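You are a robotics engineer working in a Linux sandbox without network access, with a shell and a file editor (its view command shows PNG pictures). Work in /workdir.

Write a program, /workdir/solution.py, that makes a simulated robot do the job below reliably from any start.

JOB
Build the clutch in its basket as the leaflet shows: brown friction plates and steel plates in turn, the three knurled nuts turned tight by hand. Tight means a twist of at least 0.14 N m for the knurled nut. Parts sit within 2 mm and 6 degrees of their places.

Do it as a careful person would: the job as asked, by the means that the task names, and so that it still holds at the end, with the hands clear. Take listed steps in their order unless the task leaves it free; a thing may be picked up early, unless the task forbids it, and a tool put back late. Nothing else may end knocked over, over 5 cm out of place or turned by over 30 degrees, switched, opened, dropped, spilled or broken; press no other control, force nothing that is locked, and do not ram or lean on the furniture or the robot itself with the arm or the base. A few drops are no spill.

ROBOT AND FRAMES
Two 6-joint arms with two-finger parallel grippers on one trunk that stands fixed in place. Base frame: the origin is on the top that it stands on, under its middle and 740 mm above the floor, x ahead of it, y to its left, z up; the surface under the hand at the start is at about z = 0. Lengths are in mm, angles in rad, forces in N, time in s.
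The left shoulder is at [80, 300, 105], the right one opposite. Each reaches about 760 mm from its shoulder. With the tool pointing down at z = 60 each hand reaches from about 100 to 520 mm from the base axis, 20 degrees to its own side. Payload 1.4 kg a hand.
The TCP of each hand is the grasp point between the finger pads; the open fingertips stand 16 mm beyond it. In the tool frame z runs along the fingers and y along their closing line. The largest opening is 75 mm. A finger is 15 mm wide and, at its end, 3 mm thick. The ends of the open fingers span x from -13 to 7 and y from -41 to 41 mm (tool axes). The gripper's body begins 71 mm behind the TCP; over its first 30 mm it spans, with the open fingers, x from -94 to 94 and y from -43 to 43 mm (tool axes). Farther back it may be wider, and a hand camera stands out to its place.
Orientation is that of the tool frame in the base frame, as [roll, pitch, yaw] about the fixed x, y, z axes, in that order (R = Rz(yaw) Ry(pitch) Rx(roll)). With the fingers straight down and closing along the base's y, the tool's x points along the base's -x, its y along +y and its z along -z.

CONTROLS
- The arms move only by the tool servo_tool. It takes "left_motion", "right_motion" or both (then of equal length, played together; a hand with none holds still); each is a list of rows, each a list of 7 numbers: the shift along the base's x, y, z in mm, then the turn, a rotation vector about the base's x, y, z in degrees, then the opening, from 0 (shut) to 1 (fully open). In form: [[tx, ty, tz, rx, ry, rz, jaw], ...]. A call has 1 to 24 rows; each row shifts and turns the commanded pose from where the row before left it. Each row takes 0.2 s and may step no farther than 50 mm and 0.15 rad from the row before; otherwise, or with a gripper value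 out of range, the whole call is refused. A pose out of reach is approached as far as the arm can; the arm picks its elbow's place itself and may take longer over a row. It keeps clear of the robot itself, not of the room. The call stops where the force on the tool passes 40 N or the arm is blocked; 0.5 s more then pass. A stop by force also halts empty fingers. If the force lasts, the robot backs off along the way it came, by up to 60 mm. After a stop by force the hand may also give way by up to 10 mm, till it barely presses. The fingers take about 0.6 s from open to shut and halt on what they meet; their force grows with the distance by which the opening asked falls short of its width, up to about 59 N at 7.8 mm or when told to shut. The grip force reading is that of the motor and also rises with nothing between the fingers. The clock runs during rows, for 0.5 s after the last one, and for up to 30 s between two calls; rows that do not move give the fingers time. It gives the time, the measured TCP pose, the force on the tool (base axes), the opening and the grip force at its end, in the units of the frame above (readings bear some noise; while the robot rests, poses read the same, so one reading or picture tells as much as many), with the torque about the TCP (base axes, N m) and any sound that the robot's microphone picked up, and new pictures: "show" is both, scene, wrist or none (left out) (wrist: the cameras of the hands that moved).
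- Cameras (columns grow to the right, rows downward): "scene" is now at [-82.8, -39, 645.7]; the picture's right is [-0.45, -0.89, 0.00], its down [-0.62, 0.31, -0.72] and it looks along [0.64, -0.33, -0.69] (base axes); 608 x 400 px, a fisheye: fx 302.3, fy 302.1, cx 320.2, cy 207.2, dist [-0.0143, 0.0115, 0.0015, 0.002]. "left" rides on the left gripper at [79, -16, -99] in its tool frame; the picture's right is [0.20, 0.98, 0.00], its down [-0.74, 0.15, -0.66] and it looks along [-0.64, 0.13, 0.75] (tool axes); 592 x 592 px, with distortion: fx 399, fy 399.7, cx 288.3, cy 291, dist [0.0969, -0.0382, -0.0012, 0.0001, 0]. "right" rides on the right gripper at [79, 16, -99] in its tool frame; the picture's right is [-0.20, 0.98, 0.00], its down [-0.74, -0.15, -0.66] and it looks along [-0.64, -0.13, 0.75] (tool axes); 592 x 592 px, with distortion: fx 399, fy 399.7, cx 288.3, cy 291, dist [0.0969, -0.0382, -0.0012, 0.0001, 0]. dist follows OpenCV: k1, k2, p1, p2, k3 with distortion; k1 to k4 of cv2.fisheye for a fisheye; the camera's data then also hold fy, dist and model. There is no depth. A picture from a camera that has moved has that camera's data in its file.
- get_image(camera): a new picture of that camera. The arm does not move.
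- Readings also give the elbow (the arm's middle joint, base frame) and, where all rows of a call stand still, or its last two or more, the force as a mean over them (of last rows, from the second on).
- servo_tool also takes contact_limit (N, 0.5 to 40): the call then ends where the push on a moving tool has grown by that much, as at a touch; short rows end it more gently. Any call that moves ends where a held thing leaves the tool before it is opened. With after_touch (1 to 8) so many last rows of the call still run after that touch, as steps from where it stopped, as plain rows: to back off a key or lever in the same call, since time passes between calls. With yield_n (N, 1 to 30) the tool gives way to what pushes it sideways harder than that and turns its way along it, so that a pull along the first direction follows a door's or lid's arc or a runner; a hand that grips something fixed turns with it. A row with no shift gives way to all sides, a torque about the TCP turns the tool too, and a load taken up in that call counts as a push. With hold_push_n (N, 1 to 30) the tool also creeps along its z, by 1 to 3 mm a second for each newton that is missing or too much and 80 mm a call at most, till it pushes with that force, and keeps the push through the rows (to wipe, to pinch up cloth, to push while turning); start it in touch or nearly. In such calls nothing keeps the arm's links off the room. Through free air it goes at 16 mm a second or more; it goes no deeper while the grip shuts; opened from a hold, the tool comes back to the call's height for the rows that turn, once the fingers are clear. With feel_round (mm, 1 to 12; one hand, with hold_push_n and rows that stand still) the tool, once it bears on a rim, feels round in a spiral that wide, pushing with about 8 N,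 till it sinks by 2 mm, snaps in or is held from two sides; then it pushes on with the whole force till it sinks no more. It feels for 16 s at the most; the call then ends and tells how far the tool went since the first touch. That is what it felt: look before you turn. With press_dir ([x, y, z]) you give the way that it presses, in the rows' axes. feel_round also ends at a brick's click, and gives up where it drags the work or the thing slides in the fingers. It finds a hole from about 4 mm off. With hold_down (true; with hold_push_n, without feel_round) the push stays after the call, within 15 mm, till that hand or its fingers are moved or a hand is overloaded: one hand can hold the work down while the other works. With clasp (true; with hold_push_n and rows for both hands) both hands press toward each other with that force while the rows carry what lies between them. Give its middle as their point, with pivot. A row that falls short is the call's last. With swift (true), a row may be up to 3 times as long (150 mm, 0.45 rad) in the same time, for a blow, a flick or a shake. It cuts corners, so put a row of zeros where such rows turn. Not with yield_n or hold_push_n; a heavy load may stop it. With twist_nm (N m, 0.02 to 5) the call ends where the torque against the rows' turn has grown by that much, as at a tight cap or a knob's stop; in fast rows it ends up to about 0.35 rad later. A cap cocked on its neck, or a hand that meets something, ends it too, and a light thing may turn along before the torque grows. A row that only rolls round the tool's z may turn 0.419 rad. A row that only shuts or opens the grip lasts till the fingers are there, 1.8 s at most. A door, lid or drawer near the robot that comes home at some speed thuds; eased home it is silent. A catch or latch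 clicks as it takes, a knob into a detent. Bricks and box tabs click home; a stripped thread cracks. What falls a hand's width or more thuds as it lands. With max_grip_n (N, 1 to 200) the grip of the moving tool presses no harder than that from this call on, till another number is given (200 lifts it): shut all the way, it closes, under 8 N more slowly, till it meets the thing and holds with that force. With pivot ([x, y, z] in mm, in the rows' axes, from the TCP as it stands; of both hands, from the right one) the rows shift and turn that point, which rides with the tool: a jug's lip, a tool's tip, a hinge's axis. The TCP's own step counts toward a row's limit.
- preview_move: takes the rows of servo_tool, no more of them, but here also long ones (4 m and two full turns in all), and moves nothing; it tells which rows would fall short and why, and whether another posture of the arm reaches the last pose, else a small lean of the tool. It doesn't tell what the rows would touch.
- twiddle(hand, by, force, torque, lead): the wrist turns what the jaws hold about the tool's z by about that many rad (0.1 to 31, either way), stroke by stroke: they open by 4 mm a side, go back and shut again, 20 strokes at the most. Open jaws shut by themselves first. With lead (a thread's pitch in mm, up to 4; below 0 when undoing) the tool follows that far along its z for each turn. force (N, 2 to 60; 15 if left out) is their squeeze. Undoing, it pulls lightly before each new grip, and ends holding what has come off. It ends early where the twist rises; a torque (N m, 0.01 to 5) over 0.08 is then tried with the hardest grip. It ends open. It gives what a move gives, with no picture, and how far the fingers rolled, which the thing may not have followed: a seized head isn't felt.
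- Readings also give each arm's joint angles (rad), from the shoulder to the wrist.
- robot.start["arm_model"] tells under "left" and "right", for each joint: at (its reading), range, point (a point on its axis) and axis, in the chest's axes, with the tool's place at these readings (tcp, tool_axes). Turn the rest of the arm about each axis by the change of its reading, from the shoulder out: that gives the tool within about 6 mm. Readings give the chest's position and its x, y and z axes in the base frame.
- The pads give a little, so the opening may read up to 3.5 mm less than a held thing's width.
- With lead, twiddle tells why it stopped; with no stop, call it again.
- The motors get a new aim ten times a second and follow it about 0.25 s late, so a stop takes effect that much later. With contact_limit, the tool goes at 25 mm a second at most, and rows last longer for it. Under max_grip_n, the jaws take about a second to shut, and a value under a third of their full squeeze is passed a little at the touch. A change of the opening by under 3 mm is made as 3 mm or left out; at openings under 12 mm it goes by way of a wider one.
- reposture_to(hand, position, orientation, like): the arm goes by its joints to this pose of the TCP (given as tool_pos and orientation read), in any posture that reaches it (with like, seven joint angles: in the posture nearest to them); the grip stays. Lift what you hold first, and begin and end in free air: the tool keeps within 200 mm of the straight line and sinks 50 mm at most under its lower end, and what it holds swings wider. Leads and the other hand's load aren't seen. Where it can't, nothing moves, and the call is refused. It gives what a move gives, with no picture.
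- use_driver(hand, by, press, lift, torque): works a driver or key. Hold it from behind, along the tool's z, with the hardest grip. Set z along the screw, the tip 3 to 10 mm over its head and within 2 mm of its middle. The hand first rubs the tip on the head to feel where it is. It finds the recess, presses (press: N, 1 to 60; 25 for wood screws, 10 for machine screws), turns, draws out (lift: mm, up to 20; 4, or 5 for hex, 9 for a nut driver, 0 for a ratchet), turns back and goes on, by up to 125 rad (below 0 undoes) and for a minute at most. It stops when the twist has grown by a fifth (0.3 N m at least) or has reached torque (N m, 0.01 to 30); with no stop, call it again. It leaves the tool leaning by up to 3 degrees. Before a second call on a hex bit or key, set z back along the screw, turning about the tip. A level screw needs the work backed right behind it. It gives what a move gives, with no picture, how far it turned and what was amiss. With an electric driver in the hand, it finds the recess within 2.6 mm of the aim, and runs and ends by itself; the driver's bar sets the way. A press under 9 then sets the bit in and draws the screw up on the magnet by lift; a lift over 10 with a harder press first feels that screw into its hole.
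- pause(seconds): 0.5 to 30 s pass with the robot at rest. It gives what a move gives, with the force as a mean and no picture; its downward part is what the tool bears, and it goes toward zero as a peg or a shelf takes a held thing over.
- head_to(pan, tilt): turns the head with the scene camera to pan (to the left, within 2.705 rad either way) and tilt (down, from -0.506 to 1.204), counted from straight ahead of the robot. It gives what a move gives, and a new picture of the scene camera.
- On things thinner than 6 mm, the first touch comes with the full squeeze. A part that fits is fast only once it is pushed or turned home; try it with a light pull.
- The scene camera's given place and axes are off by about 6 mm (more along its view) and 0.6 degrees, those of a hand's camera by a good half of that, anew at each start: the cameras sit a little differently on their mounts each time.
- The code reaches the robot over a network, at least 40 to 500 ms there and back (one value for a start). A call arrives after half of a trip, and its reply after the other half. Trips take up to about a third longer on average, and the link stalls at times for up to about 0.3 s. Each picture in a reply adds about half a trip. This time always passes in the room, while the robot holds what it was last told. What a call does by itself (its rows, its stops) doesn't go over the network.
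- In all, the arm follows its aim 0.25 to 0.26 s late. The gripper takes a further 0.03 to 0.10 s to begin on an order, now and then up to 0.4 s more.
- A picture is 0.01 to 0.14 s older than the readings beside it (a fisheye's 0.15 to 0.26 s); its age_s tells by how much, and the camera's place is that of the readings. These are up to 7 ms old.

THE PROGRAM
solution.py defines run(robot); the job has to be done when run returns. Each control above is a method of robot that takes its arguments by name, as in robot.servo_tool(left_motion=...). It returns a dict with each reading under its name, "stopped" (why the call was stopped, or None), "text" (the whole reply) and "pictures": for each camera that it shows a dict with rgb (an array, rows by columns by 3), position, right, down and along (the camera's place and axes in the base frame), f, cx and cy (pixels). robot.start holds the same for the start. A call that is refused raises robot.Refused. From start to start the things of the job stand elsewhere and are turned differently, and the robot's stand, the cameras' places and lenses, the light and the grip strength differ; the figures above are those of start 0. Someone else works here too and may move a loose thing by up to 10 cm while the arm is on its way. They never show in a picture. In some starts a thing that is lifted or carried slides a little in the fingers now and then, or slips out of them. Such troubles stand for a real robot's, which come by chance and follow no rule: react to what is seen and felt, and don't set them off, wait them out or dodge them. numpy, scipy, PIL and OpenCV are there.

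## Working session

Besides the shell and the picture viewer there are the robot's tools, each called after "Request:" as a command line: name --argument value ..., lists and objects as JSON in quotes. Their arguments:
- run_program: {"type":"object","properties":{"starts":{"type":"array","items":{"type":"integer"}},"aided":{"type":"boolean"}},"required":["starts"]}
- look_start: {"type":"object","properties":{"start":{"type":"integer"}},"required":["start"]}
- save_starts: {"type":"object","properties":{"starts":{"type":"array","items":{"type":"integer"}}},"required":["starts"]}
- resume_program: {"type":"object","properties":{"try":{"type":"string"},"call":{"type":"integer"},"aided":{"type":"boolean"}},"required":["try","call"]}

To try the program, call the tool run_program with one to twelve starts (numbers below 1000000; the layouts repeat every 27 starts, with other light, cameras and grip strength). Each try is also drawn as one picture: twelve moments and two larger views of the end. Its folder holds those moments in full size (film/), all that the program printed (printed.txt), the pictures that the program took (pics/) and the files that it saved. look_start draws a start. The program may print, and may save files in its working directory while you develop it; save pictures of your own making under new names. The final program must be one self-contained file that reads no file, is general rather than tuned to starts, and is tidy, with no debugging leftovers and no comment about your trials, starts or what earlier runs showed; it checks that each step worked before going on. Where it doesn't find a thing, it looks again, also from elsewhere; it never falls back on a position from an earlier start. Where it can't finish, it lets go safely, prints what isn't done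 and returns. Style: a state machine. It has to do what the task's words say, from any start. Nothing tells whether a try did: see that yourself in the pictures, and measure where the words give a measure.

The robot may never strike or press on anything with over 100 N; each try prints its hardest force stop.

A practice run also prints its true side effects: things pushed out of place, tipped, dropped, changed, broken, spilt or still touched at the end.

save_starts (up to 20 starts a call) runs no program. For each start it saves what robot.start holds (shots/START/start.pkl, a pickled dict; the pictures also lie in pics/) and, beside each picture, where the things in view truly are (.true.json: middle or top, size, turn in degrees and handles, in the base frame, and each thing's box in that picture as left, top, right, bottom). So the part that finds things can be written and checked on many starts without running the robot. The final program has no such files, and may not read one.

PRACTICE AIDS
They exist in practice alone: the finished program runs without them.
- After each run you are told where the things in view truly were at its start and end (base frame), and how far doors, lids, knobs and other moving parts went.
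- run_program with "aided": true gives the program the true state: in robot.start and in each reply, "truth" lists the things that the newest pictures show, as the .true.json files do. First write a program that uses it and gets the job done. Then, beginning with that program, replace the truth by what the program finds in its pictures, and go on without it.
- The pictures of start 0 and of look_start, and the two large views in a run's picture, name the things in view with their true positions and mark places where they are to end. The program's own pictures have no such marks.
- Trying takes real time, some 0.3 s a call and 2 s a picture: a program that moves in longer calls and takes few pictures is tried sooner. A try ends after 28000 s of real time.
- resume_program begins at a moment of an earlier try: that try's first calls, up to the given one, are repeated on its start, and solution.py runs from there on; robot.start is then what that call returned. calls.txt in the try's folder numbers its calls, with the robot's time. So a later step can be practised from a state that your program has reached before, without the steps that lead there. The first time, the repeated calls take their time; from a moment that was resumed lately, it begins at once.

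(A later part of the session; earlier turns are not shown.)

Request:
run_program --starts '[181,208,235,166,159,171,176,169,173,174,177,185]' --aided true

```text
start 181: the program ran to its end; ended at 2050 s after 1008 calls; force stops 0; side effects: none; picture: runs/024_start181/film.png
truly, at the start (base frame, mm): friction plate middle [220.0, -232.0, 3.0], turned -52.0 degrees; steel clutch plate middle [555.0, -513.0, 13.0], turned -41.0 degrees; friction plate middle [456.0, -415.0, 14.0], turned -51.0 degrees; steel clutch plate middle [322.0, -81.0, 13.0], turned -33.0 degrees; friction plate middle [124.0, -81.0, 14.0], turned -57.0 degrees; steel clutch plate middle [555.0, -315.0, 13.0], turned -25.0 degrees; friction plate middle [223.0, 18.0, 14.0], turned -63.0 degrees; release bearing middle [331.0, -410.0, 5.0], turned -152.0 degrees; clutch spring middle [147.0, 148.0, 14.0], turned 99.0 degrees; spring retainer middle [361.0, 28.0, 22.0], turned -45.0 degrees; clutch spring middle [74.0, 108.0, 14.0], turned -48.0 degrees; spring retainer middle [396.0, -7.0, 22.0], turned -45.0 degrees; clutch spring middle [316.0, 170.0, 14.0], turned -89.0 degrees; knurled nut middle [474.0, -114.0, 7.0], turned 84.0 degrees; knurled nut middle [679.0, -274.0, 19.0], turned 152.0 degrees; knurled nut middle [758.0, -247.0, 7.0], turned 58.0 degrees
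truly, at the end (base frame, mm): friction plate middle [417.0, -219.0, 48.0], turned 14.0 degrees; friction plate middle [417.0, -220.0, 53.0], turned 13.0 degrees; friction plate middle [417.0, -219.0, 43.0], turned -107.0 degrees; steel clutch plate middle [417.0, -219.0, 50.0], turned 74.0 degrees; friction plate middle [418.0, -219.0, 38.0], turned -46.0 degrees; pressure plate middle [417.0, -219.0, 65.0], turned 73.0 degrees; release bearing middle [417.0, -219.0, 75.0], turned -87.0 degrees; lifter pin middle [417.0, -219.0, 81.0], turned -163.0 degrees; clutch spring middle [392.0, -211.0, 75.0], turned 61.0 degrees; spring retainer middle [392.0, -211.0, 91.0], turned -53.0 degrees; clutch spring middle [436.0, -201.0, 75.0], turned 40.0 degrees; spring retainer middle [436.0, -201.0, 91.0], turned -31.0 degrees; clutch spring middle [424.0, -245.0, 75.0], turned 170.0 degrees; spring retainer middle [423.0, -245.0, 91.0], turned -61.0 degrees; knurled nut middle [392.0, -212.0, 100.0], turned 103.0 degrees; knurled nut middle [436.0, -201.0, 100.0], turned -121.0 degrees
T: the fingers did not get round the steel plate
T: there is no way to take the lifter pin
T: the fingers did not get round the lifter pin
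calls 1008 cpu 359 MB 161 todo 0 troubles [1, 3, 1]

start 208: the program ran to its end; ended at 2610 s after 1094 calls; force stops 0; side effects: none; picture: runs/024_start208/film.png
truly, at the start (base frame, mm): friction plate middle [220.0, -232.0, 3.0], turned -52.0 degrees; steel clutch plate middle [555.0, -513.0, 13.0], turned -41.0 degrees; friction plate middle [456.0, -415.0, 14.0], turned -51.0 degrees; steel clutch plate middle [322.0, -81.0, 13.0], turned -33.0 degrees; friction plate middle [124.0, -81.0, 14.0], turned -57.0 degrees; steel clutch plate middle [555.0, -315.0, 13.0], turned -25.0 degrees; friction plate middle [223.0, 18.0, 14.0], turned -63.0 degrees; pressure plate middle [730.0, -433.0, 16.0], turned 47.0 degrees; release bearing middle [331.0, -410.0, 5.0], turned -152.0 degrees; lifter pin middle [795.0, -350.0, 7.0], turned 136.0 degrees; clutch spring middle [147.0, 148.0, 14.0], turned 99.0 degrees; spring retainer middle [361.0, 28.0, 22.0], turned -45.0 degrees; clutch spring middle [74.0, 108.0, 14.0], turned -48.0 degrees; clutch spring middle [316.0, 170.0, 14.0], turned -89.0 degrees; knurled nut middle [474.0, -114.0, 7.0], turned 84.0 degrees; knurled nut middle [679.0, -274.0, 19.0], turned 152.0 degrees
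truly, at the end (base frame, mm): pressure plate middle [730.0, -433.0, 16.0], turned 47.0 degrees; clutch spring middle [147.0, 148.0, 14.0], turned 99.0 degrees; spring retainer middle [361.0, 28.0, 22.0], turned -45.0 degrees; clutch spring middle [74.0, 108.0, 14.0], turned -48.0 degrees; spring retainer middle [396.0, -7.0, 22.0], turned -45.0 degrees; clutch spring middle [316.0, 170.0, 14.0], turned -89.0 degrees; spring retainer middle [431.0, -42.0, 22.0], turned -45.0 degrees; knurled nut middle [474.0, -114.0, 7.0], turned 84.0 degrees
Not done: 1 x pressure plate, 1 x release bearing, 1 x lifter pin, 3 x spring, 3 x spring retainer, 3 x knurled nut
calls 1094 cpu 1228 MB 154 todo 12 troubles []

start 235: the program ran to its end; ended at 2603 s after 2196 calls; force stops 0; side effects: none; picture: runs/024_start235/film.png
truly, at the start (base frame, mm): friction plate middle [220.0, -232.0, 3.0], turned -52.0 degrees; steel clutch plate middle [555.0, -513.0, 13.0], turned -41.0 degrees; friction plate middle [456.0, -415.0, 14.0], turned -51.0 degrees; steel clutch plate middle [322.0, -81.0, 13.0], turned -33.0 degrees; friction plate middle [124.0, -81.0, 14.0], turned -57.0 degrees; steel clutch plate middle [555.0, -315.0, 13.0], turned -25.0 degrees; friction plate middle [223.0, 18.0, 14.0], turned -63.0 degrees; pressure plate middle [730.0, -433.0, 16.0], turned 47.0 degrees; release bearing middle [331.0, -410.0, 5.0], turned -152.0 degrees; lifter pin middle [795.0, -350.0, 7.0], turned 136.0 degrees; clutch spring middle [147.0, 148.0, 14.0], turned 99.0 degrees; clutch spring middle [74.0, 108.0, 14.0], turned -48.0 degrees; clutch spring middle [316.0, 170.0, 14.0], turned -89.0 degrees; knurled nut middle [474.0, -114.0,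 7.0], turned 84.0 degrees; knurled nut middle [679.0, -274.0, 19.0], turned 152.0 degrees; knurled nut middle [758.0, -247.0, 7.0], turned 58.0 degrees
truly, at the end (base frame, mm): friction plate middle [417.0, -219.0, 53.0], turned -105.0 degrees; friction plate middle [417.0, -219.0, 43.0], turned -105.0 degrees; friction plate middle [417.0, -218.0, 48.0], turned -105.0 degrees; friction plate middle [417.0, -219.0, 38.0], turned -45.0 degrees; pressure plate middle [417.0, -219.0, 65.0], turned 74.0 degrees; release bearing middle [417.0, -219.0, 75.0], turned -85.0 degrees; lifter pin middle [795.0, -350.0, 7.0], turned 136.0 degrees; clutch spring middle [147.0, 148.0, 14.0], turned 99.0 degrees; clutch spring middle [74.0, 108.0, 14.0], turned -48.0 degrees; spring retainer middle [396.0, -7.0, 22.0], turned -45.0 degrees; clutch spring middle [316.0, 170.0, 14.0], turned -89.0 degrees; spring retainer middle [431.0, -42.0, 22.0], turned -45.0 degrees; knurled nut middle [474.0, -114.0, 7.0], turned 84.0 degrees; knurled nut middle [679.0, -274.0, 19.0], turned 152.0 degrees
T: the fingers did not get round the steel plate
T: there is no way to take the lifter pin
Not done: 1 x lifter pin, 3 x spring, 3 x spring retainer, 3 x knurled nut
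calls 2196 cpu 668 MB 153 todo 10 troubles [1, 4]

start 166: the program ran to its end; ended at 1299 s after 618 calls; force stops 0; side effects: none; picture: runs/024_start166/film.png
truly, at the start (base frame, mm): friction plate middle [260.0, -291.0, 2.0], turned -51.0 degrees; steel clutch plate middle [555.0, -513.0, 13.0], turned -41.0 degrees; friction plate middle [456.0, -414.0, 14.0], turned -51.0 degrees; steel clutch plate middle [322.0, -81.0, 13.0], turned -33.0 degrees; friction plate middle [124.0, -81.0, 14.0], turned -57.0 degrees; steel clutch plate middle [555.0, -315.0, 13.0], turned -25.0 degrees; friction plate middle [223.0, 18.0, 14.0], turned -63.0 degrees; pressure plate middle [631.0, -450.0, 23.0], turned -171.0 degrees; release bearing middle [471.0, -398.0, 14.0], turned -17.0 degrees; clutch spring middle [442.0, 28.0, 14.0], turned 0.0 degrees; clutch spring middle [388.0, 189.0, 14.0], turned -76.0 degrees; clutch spring middle [225.0, 209.0, 14.0], turned 66.0 degrees; knurled nut middle [471.0, -117.0, 7.0], turned -144.0 degrees; knurled nut middle [613.0, -254.0, 19.0], turned 31.0 degrees; clutch basket middle [417.0, -219.0, 55.0], turned -45.0 degrees; leaflet middle [624.0, 31.0, 133.0], turned -44.0 degrees
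truly, at the end (base frame, mm): friction plate middle [418.0, -219.0, 53.0], turned 13.0 degrees; friction plate middle [417.0, -219.0, 43.0], turned -107.0 degrees; friction plate middle [418.0, -219.0, 48.0], turned -107.0 degrees; friction plate middle [418.0, -219.0, 38.0], turned -106.0 degrees; pressure plate middle [417.0, -219.0, 65.0], turned -167.0 degrees; release bearing middle [417.0, -218.0, 75.0], turned -15.0 degrees; lifter pin middle [417.0, -218.0, 81.0], turned -165.0 degrees; spring retainer middle [392.0, -211.0, 91.0], turned -120.0 degrees; clutch spring middle [424.0, -245.0, 75.0], turned -67.0 degrees; spring retainer middle [436.0, -201.0, 91.0], turned -46.0 degrees; clutch spring middle [392.0, -212.0, 75.0], turned 2.0 degrees; spring retainer middle [423.0, -245.0, 91.0], turned -151.0 degrees; knurled nut middle [436.0, -201.0, 100.0], turned 70.0 degrees; knurled nut middle [392.0, -212.0, 100.0], turned 25.0 degrees; knurled nut middle [423.0, -245.0, 100.0], turned 22.0 degrees; clutch basket middle [417.0, -219.0, 55.0], turned -47.0 degrees
calls 618 cpu 118 MB 157 todo 0 troubles []

start 159: the program ran to its end; ended at 1592 s after 789 calls; force stops 0; side effects: none; picture: runs/024_start159/film.png
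truly, at the start (base frame, mm): friction plate middle [243.0, -316.0, 2.0], turned -43.0 degrees; steel clutch plate middle [555.0, -513.0, 13.0], turned -41.0 degrees; friction plate middle [456.0, -414.0, 14.0], turned -51.0 degrees; steel clutch plate middle [322.0, -81.0, 13.0], turned -33.0 degrees; friction plate middle [124.0, -81.0, 14.0], turned -57.0 degrees; steel clutch plate middle [555.0, -315.0, 13.0], turned -25.0 degrees; friction plate middle [223.0, 18.0, 14.0], turned -63.0 degrees; pressure plate middle [649.0, -522.0, 17.0], turned -49.0 degrees; release bearing middle [473.0, -434.0, 13.0], turned -149.0 degrees; clutch spring middle [300.0, 170.0, 14.0], turned -97.0 degrees; clutch spring middle [347.0, 114.0, 14.0], turned 24.0 degrees; clutch spring middle [170.0, 173.0, 14.0], turned -155.0 degrees; knurled nut middle [594.0, -205.0, 17.0], turned -45.0 degrees; knurled nut middle [636.0, -325.0, 7.0], turned 66.0 degrees; knurled nut middle [692.0, -347.0, 10.0], turned 167.0 degrees; leaflet middle [618.0, 29.0, 133.0], turned -45.0 degrees
truly, at the end (base frame, mm): friction plate middle [418.0, -219.0, 53.0], turned -107.0 degrees; friction plate middle [417.0, -219.0, 48.0], turned 73.0 degrees; friction plate middle [418.0, -218.0, 43.0], turned -167.0 degrees; friction plate middle [418.0, -219.0, 38.0], turned 133.0 degrees; pressure plate middle [418.0, -219.0, 65.0], turned 73.0 degrees; release bearing middle [418.0, -219.0, 75.0], turned -156.0 degrees; lifter pin middle [418.0, -219.0, 81.0], turned 148.0 degrees; clutch spring middle [424.0, -245.0, 75.0], turned -93.0 degrees; spring retainer middle [392.0, -212.0, 91.0], turned 175.0 degrees; clutch spring middle [393.0, -212.0, 75.0], turned -18.0 degrees; spring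 retainer middle [437.0, -201.0, 91.0], turned -44.0 degrees; spring retainer middle [423.0, -245.0, 91.0], turned -119.0 degrees; knurled nut middle [436.0, -201.0, 100.0], turned -52.0 degrees; knurled nut middle [392.0, -212.0, 100.0], turned 100.0 degrees; knurled nut middle [423.0, -245.0, 100.0], turned 116.0 degrees; clutch basket middle [417.0, -219.0, 55.0], turned -47.0 degrees
T: the fingers did not get round the steel plate
T: the spring retainer has slid in the fingers
calls 789 cpu 174 MB 156 todo 0 troubles [1, 2]

start 171: the program ran to its end; ended at 1345 s after 675 calls; force stops 0; side effects: none; picture: runs/024_start171/film.png
truly, at the start (base frame, mm): friction plate middle [180.0, 65.0, 14.0], turned -90.0 degrees; steel clutch plate middle [180.0, -405.0, 13.0], turned -86.0 degrees; friction plate middle [180.0, -265.0, 14.0], turned -96.0 degrees; steel clutch plate middle [320.0, 65.0, 13.0], turned -78.0 degrees; friction plate middle [180.0, 205.0, 14.0], turned -102.0 degrees; steel clutch plate middle [320.0, -265.0, 13.0], turned -70.0 degrees; friction plate middle [320.0, 205.0, 14.0], turned -108.0 degrees; pressure plate middle [272.0, -346.0, 19.0], turned 65.0 degrees; release bearing middle [404.0, -56.0, 5.0], turned -1.0 degrees; clutch spring middle [369.0, 378.0, 14.0], turned 145.0 degrees; clutch spring middle [541.0, 158.0, 14.0], turned 76.0 degrees; clutch spring middle [557.0, 330.0, 14.0], turned -155.0 degrees; knurled nut middle [390.0, -276.0, 10.0], turned 32.0 degrees; knurled nut middle [425.0, -315.0, 17.0], turned -90.0 degrees; clutch basket middle [290.0, -100.0, 55.0], turned -90.0 degrees; leaflet middle [604.0, -80.0, 133.0], turned -90.0 degrees
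truly, at the end (base frame, mm): friction plate middle [290.0, -99.0, 38.0], turned -92.0 degrees; friction plate middle [290.0, -100.0, 48.0], turned -91.0 degrees; friction plate middle [290.0, -100.0, 43.0], turned -91.0 degrees; friction plate middle [290.0, -100.0, 53.0], turned -151.0 degrees; pressure plate middle [290.0, -99.0, 65.0], turned 28.0 degrees; release bearing middle [290.0, -99.0, 75.0], turned -11.0 degrees; lifter pin middle [290.0, -99.0, 81.0], turned -77.0 degrees; clutch spring middle [278.0, -76.0, 75.0], turned 69.0 degrees; spring retainer middle [277.0, -76.0, 91.0], turned -82.0 degrees; clutch spring middle [317.0, -101.0, 75.0], turned 13.0 degrees; spring retainer middle [276.0, -123.0, 91.0], turned 5.0 degrees; clutch spring middle [277.0, -123.0, 75.0], turned 122.0 degrees; spring retainer middle [317.0, -100.0, 91.0], turned -45.0 degrees; knurled nut middle [277.0, -77.0, 100.0], turned 126.0 degrees; knurled nut middle [276.0, -123.0, 100.0], turned 18.0 degrees; knurled nut middle [316.0, -101.0, 100.0], turned -144.0 degrees
calls 675 cpu 136 MB 154 todo 0 troubles []

start 176: the program ran to its end; ended at 2604 s after 1810 calls; force stops 0; side effects: none; picture: runs/024_start176/film.png
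truly, at the start (base frame, mm): friction plate middle [257.0, -304.0, 2.0], turned -42.0 degrees; steel clutch plate middle [555.0, -513.0, 13.0], turned -41.0 degrees; friction plate middle [456.0, -414.0, 14.0], turned -51.0 degrees; steel clutch plate middle [322.0, -81.0, 13.0], turned -33.0 degrees; friction plate middle [124.0, -81.0, 14.0], turned -57.0 degrees; steel clutch plate middle [555.0, -315.0, 13.0], turned -25.0 degrees; friction plate middle [226.0, 21.0, 14.0], turned -62.0 degrees; pressure plate middle [613.0, -483.0, 19.0], turned 166.0 degrees; lifter pin middle [759.0, -298.0, 10.0], turned 174.0 degrees; clutch spring middle [85.0, 29.0, 14.0], turned -98.0 degrees; clutch spring middle [399.0, 59.0, 14.0], turned -89.0 degrees; clutch spring middle [316.0, 228.0, 14.0], turned -157.0 degrees; knurled nut middle [571.0, -152.0, 7.0], turned 85.0 degrees; knurled nut middle [749.0, -242.0, 7.0], turned -68.0 degrees; clutch basket middle [417.0, -219.0, 55.0], turned -45.0 degrees; leaflet middle [635.0, 13.0, 133.0], turned -47.0 degrees
truly, at the end (base frame, mm): friction plate middle [417.0, -220.0, 53.0], turned -45.0 degrees; friction plate middle [417.0, -219.0, 43.0], turned -105.0 degrees; friction plate middle [417.0, -219.0, 48.0], turned -166.0 degrees; friction plate middle [417.0, -219.0, 38.0], turned -165.0 degrees; pressure plate middle [417.0, -219.0, 65.0], turned -166.0 degrees; release bearing middle [417.0, -219.0, 75.0], turned 78.0 degrees; lifter pin middle [675.0, -185.0, 8.0], turned -124.0 degrees; clutch spring middle [85.0, 29.0, 14.0], turned -98.0 degrees; spring retainer middle [361.0, 28.0, 22.0], turned -45.0 degrees; clutch spring middle [399.0, 59.0, 14.0], turned -89.0 degrees; spring retainer middle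 [396.0, -7.0, 22.0], turned -45.0 degrees; clutch spring middle [316.0, 228.0, 14.0], turned -157.0 degrees; spring retainer middle [431.0, -42.0, 22.0], turned -45.0 degrees; knurled nut middle [571.0, -152.0, 7.0], turned 85.0 degrees; knurled nut middle [749.0, -242.0, 7.0], turned -68.0 degrees; clutch basket middle [417.0, -219.0, 55.0], turned -45.0 degrees
T: the release bearing does not go into its place
T: the right arm did not get through: row 1 (row 1: joint 4 at its end (1
T: there is no way to take the lifter pin
Not done: 1 x lifter pin, 3 x spring, 3 x spring retainer, 3 x knurled nut
calls 1810 cpu 695 MB 154 todo 10 troubles [1, 1, 1]

start 169: the program ran to its end; ended at 1171 s after 667 calls; force stops 0; side effects: none; picture: runs/024_start169/film.png
truly, at the start (base frame, mm): friction plate middle [221.0, -342.0, 2.0], turned -62.0 degrees; steel clutch plate middle [555.0, -513.0, 13.0], turned -41.0 degrees; friction plate middle [456.0, -414.0, 14.0], turned -51.0 degrees; steel clutch plate middle [322.0, -81.0, 13.0], turned -33.0 degrees; friction plate middle [124.0, -81.0, 14.0], turned -57.0 degrees; steel clutch plate middle [555.0, -315.0, 13.0], turned -25.0 degrees; friction plate middle [223.0, 18.0, 14.0], turned -63.0 degrees; pressure plate middle [684.0, -470.0, 18.0], turned 29.0 degrees; release bearing middle [653.0, -592.0, 5.0], turned 174.0 degrees; clutch spring middle [123.0, 104.0, 14.0], turned -55.0 degrees; clutch spring middle [410.0, 163.0, 14.0], turned 141.0 degrees; clutch spring middle [278.0, 267.0, 14.0], turned 12.0 degrees; leaflet middle [659.0, -5.0, 133.0], turned -45.0 degrees
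truly, at the end (base frame, mm): friction plate middle [417.0, -219.0, 53.0], turned 13.0 degrees; friction plate middle [417.0, -219.0, 43.0], turned -47.0 degrees; friction plate middle [417.0, -218.0, 48.0], turned -47.0 degrees; friction plate middle [417.0, -218.0, 38.0], turned -106.0 degrees; pressure plate middle [416.0, -219.0, 65.0], turned 73.0 degrees; release bearing middle [417.0, -219.0, 75.0], turned 106.0 degrees; lifter pin middle [416.0, -219.0, 81.0], turned -15.0 degrees; spring retainer middle [391.0, -212.0, 91.0], turned -99.0 degrees; clutch spring middle [392.0, -211.0, 75.0], turned 83.0 degrees; spring retainer middle [436.0, -201.0, 91.0], turned -46.0 degrees; clutch spring middle [423.0, -245.0, 75.0], turned -96.0 degrees; spring retainer middle [423.0, -245.0, 91.0], turned -122.0 degrees; knurled nut middle [436.0, -201.0, 100.0], turned -25.0 degrees; knurled nut middle [423.0, -245.0, 100.0], turned -93.0 degrees; knurled nut middle [392.0, -212.0, 100.0], turned -148.0 degrees; clutch basket middle [417.0, -219.0, 55.0], turned -47.0 degrees
T: the fingers did not get round the steel plate
T: the spring has slid in the fingers
T: the spring is not in the fingers as it should be
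calls 667 cpu 133 MB 154 todo 0 troubles [1, 1, 1]

start 173: the program ran to its end; ended at 1205 s after 606 calls; force stops 0; side effects: none; picture: runs/024_start173/film.png
truly, at the start (base frame, mm): friction plate middle [125.0, -38.0, 2.0], turned -91.0 degrees; steel clutch plate middle [180.0, -405.0, 13.0], turned -86.0 degrees; friction plate middle [180.0, -265.0, 14.0], turned -96.0 degrees; steel clutch plate middle [320.0, 65.0, 13.0], turned -78.0 degrees; friction plate middle [180.0, 205.0, 14.0], turned -102.0 degrees; steel clutch plate middle [320.0, -265.0, 13.0], turned -70.0 degrees; friction plate middle [320.0, 205.0, 14.0], turned -108.0 degrees; pressure plate middle [299.0, -370.0, 20.0], turned -87.0 degrees; release bearing middle [159.0, -162.0, 5.0], turned -21.0 degrees; lifter pin middle [384.0, -449.0, 7.0], turned -90.0 degrees; clutch spring middle [519.0, 227.0, 14.0], turned 23.0 degrees; clutch spring middle [273.0, 314.0, 14.0], turned -9.0 degrees; clutch spring middle [403.0, -130.0, 14.0], turned 94.0 degrees; knurled nut middle [440.0, -139.0, 7.0], turned 74.0 degrees; knurled nut middle [399.0, -79.0, 7.0], turned 77.0 degrees; knurled nut middle [545.0, -323.0, 7.0], turned 42.0 degrees
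truly, at the end (base frame, mm): friction plate middle [290.0, -101.0, 38.0], turned -152.0 degrees; friction plate middle [290.0, -100.0, 48.0], turned -92.0 degrees; friction plate middle [290.0, -100.0, 43.0], turned -91.0 degrees; friction plate middle [290.0, -100.0, 53.0], turned -152.0 degrees; pressure plate middle [290.0, -100.0, 65.0], turned -93.0 degrees; release bearing middle [289.0, -100.0, 75.0], turned -55.0 degrees; lifter pin middle [289.0, -100.0, 81.0], turned 116.0 degrees; clutch spring middle [276.0, -123.0, 75.0], turned -49.0 degrees; spring retainer middle [277.0, -76.0, 91.0], turned -126.0 degrees; clutch spring middle [278.0, -76.0, 75.0], turned -91.0 degrees; spring retainer middle [276.0, -123.0, 91.0], turned 20.0 degrees; clutch spring middle [316.0, -101.0, 75.0], turned 88.0 degrees; spring retainer middle [316.0, -100.0, 91.0], turned -5.0 degrees; knurled nut middle [277.0, -77.0, 100.0], turned 42.0 degrees; knurled nut middle [316.0, -101.0, 100.0], turned 55.0 degrees; knurled nut middle [276.0, -123.0, 100.0], turned 15.0 degrees
T: the fingers did not get round the friction plate
calls 606 cpu 131 MB 155 todo 0 troubles [1]

start 174: the program ran to its end; ended at 2131 s after 1154 calls; force stops 0; side effects: none; picture: runs/024_start174/film.png
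truly, at the start (base frame, mm): friction plate middle [180.0, 65.0, 14.0], turned -90.0 degrees; friction plate middle [181.0, -268.0, 26.0], turned -98.0 degrees; steel clutch plate middle [320.0, 65.0, 13.0], turned -78.0 degrees; friction plate middle [180.0, 205.0, 14.0], turned -102.0 degrees; steel clutch plate middle [320.0, -265.0, 13.0], turned -70.0 degrees; friction plate middle [320.0, 205.0, 14.0], turned -108.0 degrees; pressure plate middle [259.0, -329.0, 19.0], turned 69.0 degrees; release bearing middle [407.0, -271.0, 17.0], turned -157.0 degrees; clutch spring middle [535.0, 273.0, 14.0], turned -65.0 degrees; clutch spring middle [473.0, 4.0, 14.0], turned 84.0 degrees; clutch spring middle [463.0, 350.0, 14.0], turned -54.0 degrees; knurled nut middle [404.0, -181.0, 9.0], turned -29.0 degrees; knurled nut middle [333.0, -238.0, 12.0], turned 165.0 degrees; knurled nut middle [521.0, -297.0, 7.0], turned 177.0 degrees; clutch basket middle [290.0, -100.0, 55.0], turned -90.0 degrees; leaflet middle [606.0, -38.0, 133.0], turned -92.0 degrees
truly, at the end (base frame, mm): friction plate middle [291.0, -100.0, 53.0], turned -152.0 degrees; pressure plate middle [289.0, -100.0, 65.0], turned 28.0 degrees; release bearing middle [289.0, -100.0, 75.0], turned -167.0 degrees; clutch spring middle [277.0, -77.0, 75.0], turned -125.0 degrees; clutch spring middle [275.0, -123.0, 75.0], turned -176.0 degrees; knurled nut middle [277.0, -77.0, 100.0], turned -78.0 degrees; knurled nut middle [277.0, -123.0, 100.0], turned 160.0 degrees; knurled nut middle [316.0, -101.0, 100.0], turned -86.0 degrees
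T: the nut is not to be seen on its stud
T: the nut has not taken its thread
T: the nut does not get tight
No knurled nut is to be found
Not done: 1 x knurled nut
calls 1154 cpu 228 MB 154 todo 1 troubles [2, 1, 1]

start 177: the program ran to its end; ended at 1289 s after 639 calls; force stops 0; side effects: none; picture: runs/024_start177/film.png
truly, at the start (base frame, mm): friction plate middle [225.0, -319.0, 2.0], turned -78.0 degrees; steel clutch plate middle [555.0, -513.0, 13.0], turned -41.0 degrees; friction plate middle [456.0, -414.0, 14.0], turned -51.0 degrees; steel clutch plate middle [322.0, -81.0, 13.0], turned -33.0 degrees; friction plate middle [124.0, -81.0, 14.0], turned -57.0 degrees; steel clutch plate middle [555.0, -315.0, 13.0], turned -25.0 degrees; friction plate middle [223.0, 18.0, 14.0], turned -63.0 degrees; pressure plate middle [628.0, -416.0, 21.0], turned 47.0 degrees; release bearing middle [551.0, -372.0, 13.0], turned -145.0 degrees; lifter pin middle [577.0, -110.0, 10.0], turned 134.0 degrees; clutch spring middle [334.0, 152.0, 14.0], turned -18.0 degrees; clutch spring middle [367.0, 110.0, 14.0], turned -5.0 degrees; clutch spring middle [123.0, 108.0, 14.0], turned -148.0 degrees; knurled nut middle [744.0, -220.0, 7.0], turned 10.0 degrees; clutch basket middle [417.0, -219.0, 55.0], turned -45.0 degrees; leaflet middle [629.0, 21.0, 133.0], turned -47.0 degrees
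truly, at the end (base frame, mm): friction plate middle [417.0, -219.0, 53.0], turned 14.0 degrees; friction plate middle [418.0, -219.0, 43.0], turned 13.0 degrees; friction plate middle [417.0, -219.0, 48.0], turned -47.0 degrees; friction plate middle [418.0, -219.0, 38.0], turned -106.0 degrees; pressure plate middle [417.0, -219.0, 65.0], turned 73.0 degrees; release bearing middle [416.0, -219.0, 75.0], turned -112.0 degrees; lifter pin middle [416.0, -219.0, 81.0], turned 124.0 degrees; clutch spring middle [423.0, -245.0, 75.0], turned 79.0 degrees; spring retainer middle [392.0, -212.0, 91.0], turned -112.0 degrees; clutch spring middle [392.0, -211.0, 75.0], turned 163.0 degrees; spring retainer middle [436.0, -201.0, 91.0], turned -61.0 degrees; spring retainer middle [423.0, -245.0, 91.0], turned -136.0 degrees; knurled nut middle [392.0, -212.0, 100.0], turned -14.0 degrees; knurled nut middle [436.0, -201.0, 100.0], turned -15.0 degrees; knurled nut middle [423.0, -245.0, 100.0], turned 16.0 degrees; clutch basket middle [417.0, -219.0, 55.0], turned -47.0 degrees
T: the fingers did not get round the knurled nut
calls 639 cpu 122 MB 155 todo 0 troubles [1]

start 185: the program ran to its end; ended at 1375 s after 611 calls; force stops 0; side effects: none; picture: runs/024_start185/film.png
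truly, at the start (base frame, mm): friction plate middle [180.0, 65.0, 14.0], turned -90.0 degrees; steel clutch plate middle [180.0, -405.0, 13.0], turned -86.0 degrees; friction plate middle [180.0, -265.0, 14.0], turned -96.0 degrees; steel clutch plate middle [320.0, 65.0, 13.0], turned -78.0 degrees; friction plate middle [180.0, 205.0, 14.0], turned -102.0 degrees; steel clutch plate middle [320.0, -265.0, 13.0], turned -70.0 degrees; friction plate middle [320.0, 205.0, 14.0], turned -108.0 degrees; pressure plate middle [285.0, -376.0, 19.0], turned 30.0 degrees; release bearing middle [305.0, -280.0, 14.0], turned 88.0 degrees; clutch spring middle [465.0, 351.0, 14.0], turned 12.0 degrees; clutch spring middle [547.0, 259.0, 14.0], turned 142.0 degrees; clutch spring middle [404.0, -154.0, 14.0], turned 112.0 degrees; knurled nut middle [449.0, -155.0, 7.0], turned 130.0 degrees; knurled nut middle [480.0, -301.0, 7.0], turned -18.0 degrees; knurled nut middle [385.0, -355.0, 7.0], turned -84.0 degrees; clutch basket middle [290.0, -100.0, 55.0], turned -90.0 degrees
truly, at the end (base frame, mm): friction plate middle [290.0, -101.0, 38.0], turned -152.0 degrees; friction plate middle [290.0, -100.0, 48.0], turned -32.0 degrees; friction plate middle [290.0, -99.0, 43.0], turned 89.0 degrees; steel clutch plate middle [290.0, -100.0, 50.0], turned -91.0 degrees; friction plate middle [290.0, -100.0, 53.0], turned -151.0 degrees; pressure plate middle [290.0, -101.0, 65.0], turned 28.0 degrees; release bearing middle [291.0, -100.0, 75.0], turned 56.0 degrees; lifter pin middle [291.0, -100.0, 81.0], turned 153.0 degrees; clutch spring middle [276.0, -122.0, 75.0], turned -92.0 degrees; spring retainer middle [276.0, -122.0, 91.0], turned -104.0 degrees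; clutch spring middle [278.0, -76.0, 75.0], turned 84.0 degrees; spring retainer middle [278.0, -77.0, 91.0], turned 177.0 degrees; clutch spring middle [317.0, -100.0, 75.0], turned 106.0 degrees; spring retainer middle [317.0, -101.0, 91.0], turned -180.0 degrees; knurled nut middle [277.0, -77.0, 100.0], turned 100.0 degrees; knurled nut middle [276.0, -123.0, 100.0], turned 23.0 degrees
calls 611 cpu 117 MB 156 todo 0 troubles []
```

```bash
cd /workdir; cat dev/lg.sh dev/around.sh; grep -n "PP" runs/024_start208/log.txt | cut -c1-260 | head -40
```

```text
#!/bin/bash
# lg.sh run [from call] [to call]
awk -v a=${2:-0} -v b=${3:-99999} '/^#/{n=substr($1,2)+0} n>=a&&n<=b' /workdir/runs/$1/log.txt | grep -v " kit " | sed -E 's/^#([0-9]+) t[0-9]+ c[0-9]+ +/\1 /; s/ +/ /g' | grep -v "perceive . + - ~ $" | cut -c1-${W:-210}
#!/bin/bash
# around.sh RUN "pattern" [k-th] [before] [after]
n=$(grep "$2" /workdir/runs/$1/log.txt | sed -n "${3:-1}p" | cut -d# -f2 | cut -d' ' -f1)
/workdir/dev/lg.sh $1 $((n-${4:-8})) $((n+${5:-3}))
8:#10 t24 c7    perceive r + S(30.2,-165.1,12.7 t0 y20)s1.5 S(-110.0,-305.5,12.7 t0 y4)s1.0 PP(71.3,-376.3,14.3 t8 y92)s0.9 F(-110.9,-165.2,15.4 t1 y55)s0.8 -  ~ 
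16:#18 t50 c14    perceive r + PP(69.3,-372.9,17.3 t8 y93)s1.5 nut(217.8,-260.7,7.0 t0 y-0)s1.0 nut(145.8,-223.9,19.0 t0 y-0)s1.0 pin(169.6,-358.7,9.7 t54 y142)s1.0 - PP(71.3,-376.3,14.3 t8 y92)s0.9 ~ 
112:#89 t223 c57    perceive r +  - PP(70.4,-373.1,15.7 t8 y93)s1.3 ~ 
```

```bash
cd /workdir && grep -n "TROUBLE\|nut_height\|twists\|== " runs/024_start174/log.txt | awk -F: '$1>560' | cut -c1-250 | tail -n +1 | grep -v "== search\|== choose" | tail -70
```

```text
562:#520 t972 c129 == grasp nut(73.0,-264.9,9.9 t89 y-74)s2.3TRUE(82.2,-262.3,10.0 t90 y17 z[-2.0, 22.0]) 
566:#525 t978 c129 == carry  
567:#526 t980 c130 == put_down  
575:#531 t986 c130 == inspect nut(52.2,-392.7,8.8 t85 y101)s2.4TRUE(62.6,-389.1,10.0 t90 y58 z[-2.0, 22.0]) 
585:#537 t997 c133 == grasp nut(49.5,-390.9,8.9 t87 y26)s2.3TRUE(62.6,-389.1,10.0 t90 y58 z[-2.0, 22.0]) 
589:#543 t1003 c133 == carry  
590:#544 t1005 c134 == put_down  
598:#549 t1011 c134 == inspect nut(11.7,-431.3,9.8 t91 y-39)s2.4TRUE(25.0,-428.4,10.0 t90 y49 z[-2.0, 22.0]) 
602:#551 t1015 c135 == grasp nut(11.4,-430.4,9.7 t92 y-41)s2.5TRUE(25.0,-428.4,10.0 t90 y49 z[-2.0, 22.0]) 
606:#558 t1023 c135 == carry  
607:#559 t1027 c136 == put_down  
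713:#605 t1124 c145 == inspect nut(-50.5,-448.8,4.4 t2 y60)s1.3TRUE(-33.3,-450.4,7.0 t180 y-48 z[0.0, 14.0]) 
717:#607 t1126 c145 == grasp nut(-48.9,-448.8,4.4 t1 y62)s2.2TRUE(-33.3,-450.4,7.0 t180 y-48 z[0.0, 14.0]) 
721:#612 t1132 c145 == carry  
722:#613 t1137 c145 == insert  
730:#618 t1142 c146 == start_thread  
733:#625 t1154 c147 == run_down  
736:#627 t1156 c147    nut_height 96.0 -> 90.6 0.58 (-14.0,-22.5,97.6 t0 y-2) TRUE none turn -1.5
740:#636 t1181 c147 !! TROUBLE the nut is not to be seen on its stud
741:#636 t1181 c147 == recover  
745:#637 t1183 c147 == inspect nut(-13.7,-22.5,96.7 t0 y-1)s2.2TRUE none 
749:#639 t1188 c148 == grasp nut(-13.7,-22.5,96.7 t0 y-1)s2.2TRUE(-13.8,22.5,100.0 t0 y-76 z[93.0, 107.0]) 
753:#644 t1194 c148 == carry  
754:#645 t1196 c148 == insert  
762:#650 t1201 c149 == start_thread  
765:#657 t1214 c150 == run_down  
768:#659 t1215 c150    nut_height 95.2 -> 90.5 0.57 (-13.9,-22.5,97.5 t1 y-2) TRUE none turn -1.5
772:#668 t1240 c150 !! TROUBLE the nut is not to be seen on its stud
773:#668 t1240 c150 == recover  
777:#669 t1242 c150 == inspect nut(-13.8,-22.6,96.6 t0 y-2)s2.2TRUE none 
781:#671 t1247 c151 == grasp nut(-13.8,-22.6,96.6 t0 y-2)s2.2TRUE(-13.8,22.5,100.0 t0 y-76 z[93.0, 107.0]) 
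785:#676 t1253 c151 == carry  
786:#677 t1255 c151 == insert  
794:#682 t1260 c152 == start_thread  
797:#686 t1270 c153 !! TROUBLE the nut has not taken its thread
798:#686 t1270 c153 == recover  
802:#688 t1272 c153 == carry  
803:#689 t1278 c153 == insert  
811:#694 t1283 c154 == start_thread  
814:#701 t1296 c155 == run_down  
817:#703 t1297 c155    nut_height 96.3 -> 90.7 0.57 (-13.7,-22.4,97.7 t0 y-2) TRUE none turn -1.5
821:#712 t1322 c156    nut_height 89.4 -> 90.7 0.57 (-13.7,-22.6,97.7 t0 y-1) TRUE none turn -1.5
822:#712 t1322 c156 == tighten  
823:#721 t1332 c156    twists None mean 0.035 last8 0.035 [0.07 0.02 0.01 0.03 0.06 0.01 0.04 0.04] g 0.1 
825:#757 t1361 c156    twists 200 mean 0.046 last8 0.069 [ 0.08  0.04  0.04  0.04 -0.03  0.07 -0.02  0.06  0.05  0.06  0.06  0.04  0.05 -0.04  0.02  0.07  0.02  0.03  0.06  0.01  0.08  0.05  0.04  0.01  0.06  0.06  0.08  0.07
828:#794 t1392 c156    twists 200 mean 0.056 last8 0.060 [0.08 0.05 0.06 0.07 0.08 0.03 0.11 0.03 0.05 0.03 0.08 0.03 0.07 0.11 0.05 0.03 0.02 0.06 0.04 0.06 0.06 0.03 0.03 0.05 0.06 0.04 0.04 0.07 0.1  0.03 0.07 0.06 0.05
831:#831 t1424 c156    twists 200 mean 0.049 last8 0.049 [ 0.06  0.07  0.06 -0.02  0.06  0.02  0.09  0.03  0.05  0.07  0.05  0.02  0.04  0.04  0.06  0.03  0.05  0.09  0.1   0.04  0.07  0.06  0.05  0.04  0.03  0.01  0.04  0.06
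834:#868 t1456 c156    twists 200 mean 0.050 last8 0.061 [-0.03  0.08  0.09  0.06  0.06  0.09 -0.01  0.    0.06  0.06  0.09  0.05  0.07  0.01  0.05  0.05  0.06  0.02  0.05  0.07  0.05 -0.01  0.03  0.07  0.04  0.06  0.1   0.04
836:#869 t1457 c156 !! TROUBLE the nut does not get tight
837:#869 t1457 c156 == recover  
1496:#1153 t2130 c228 == finish  
```

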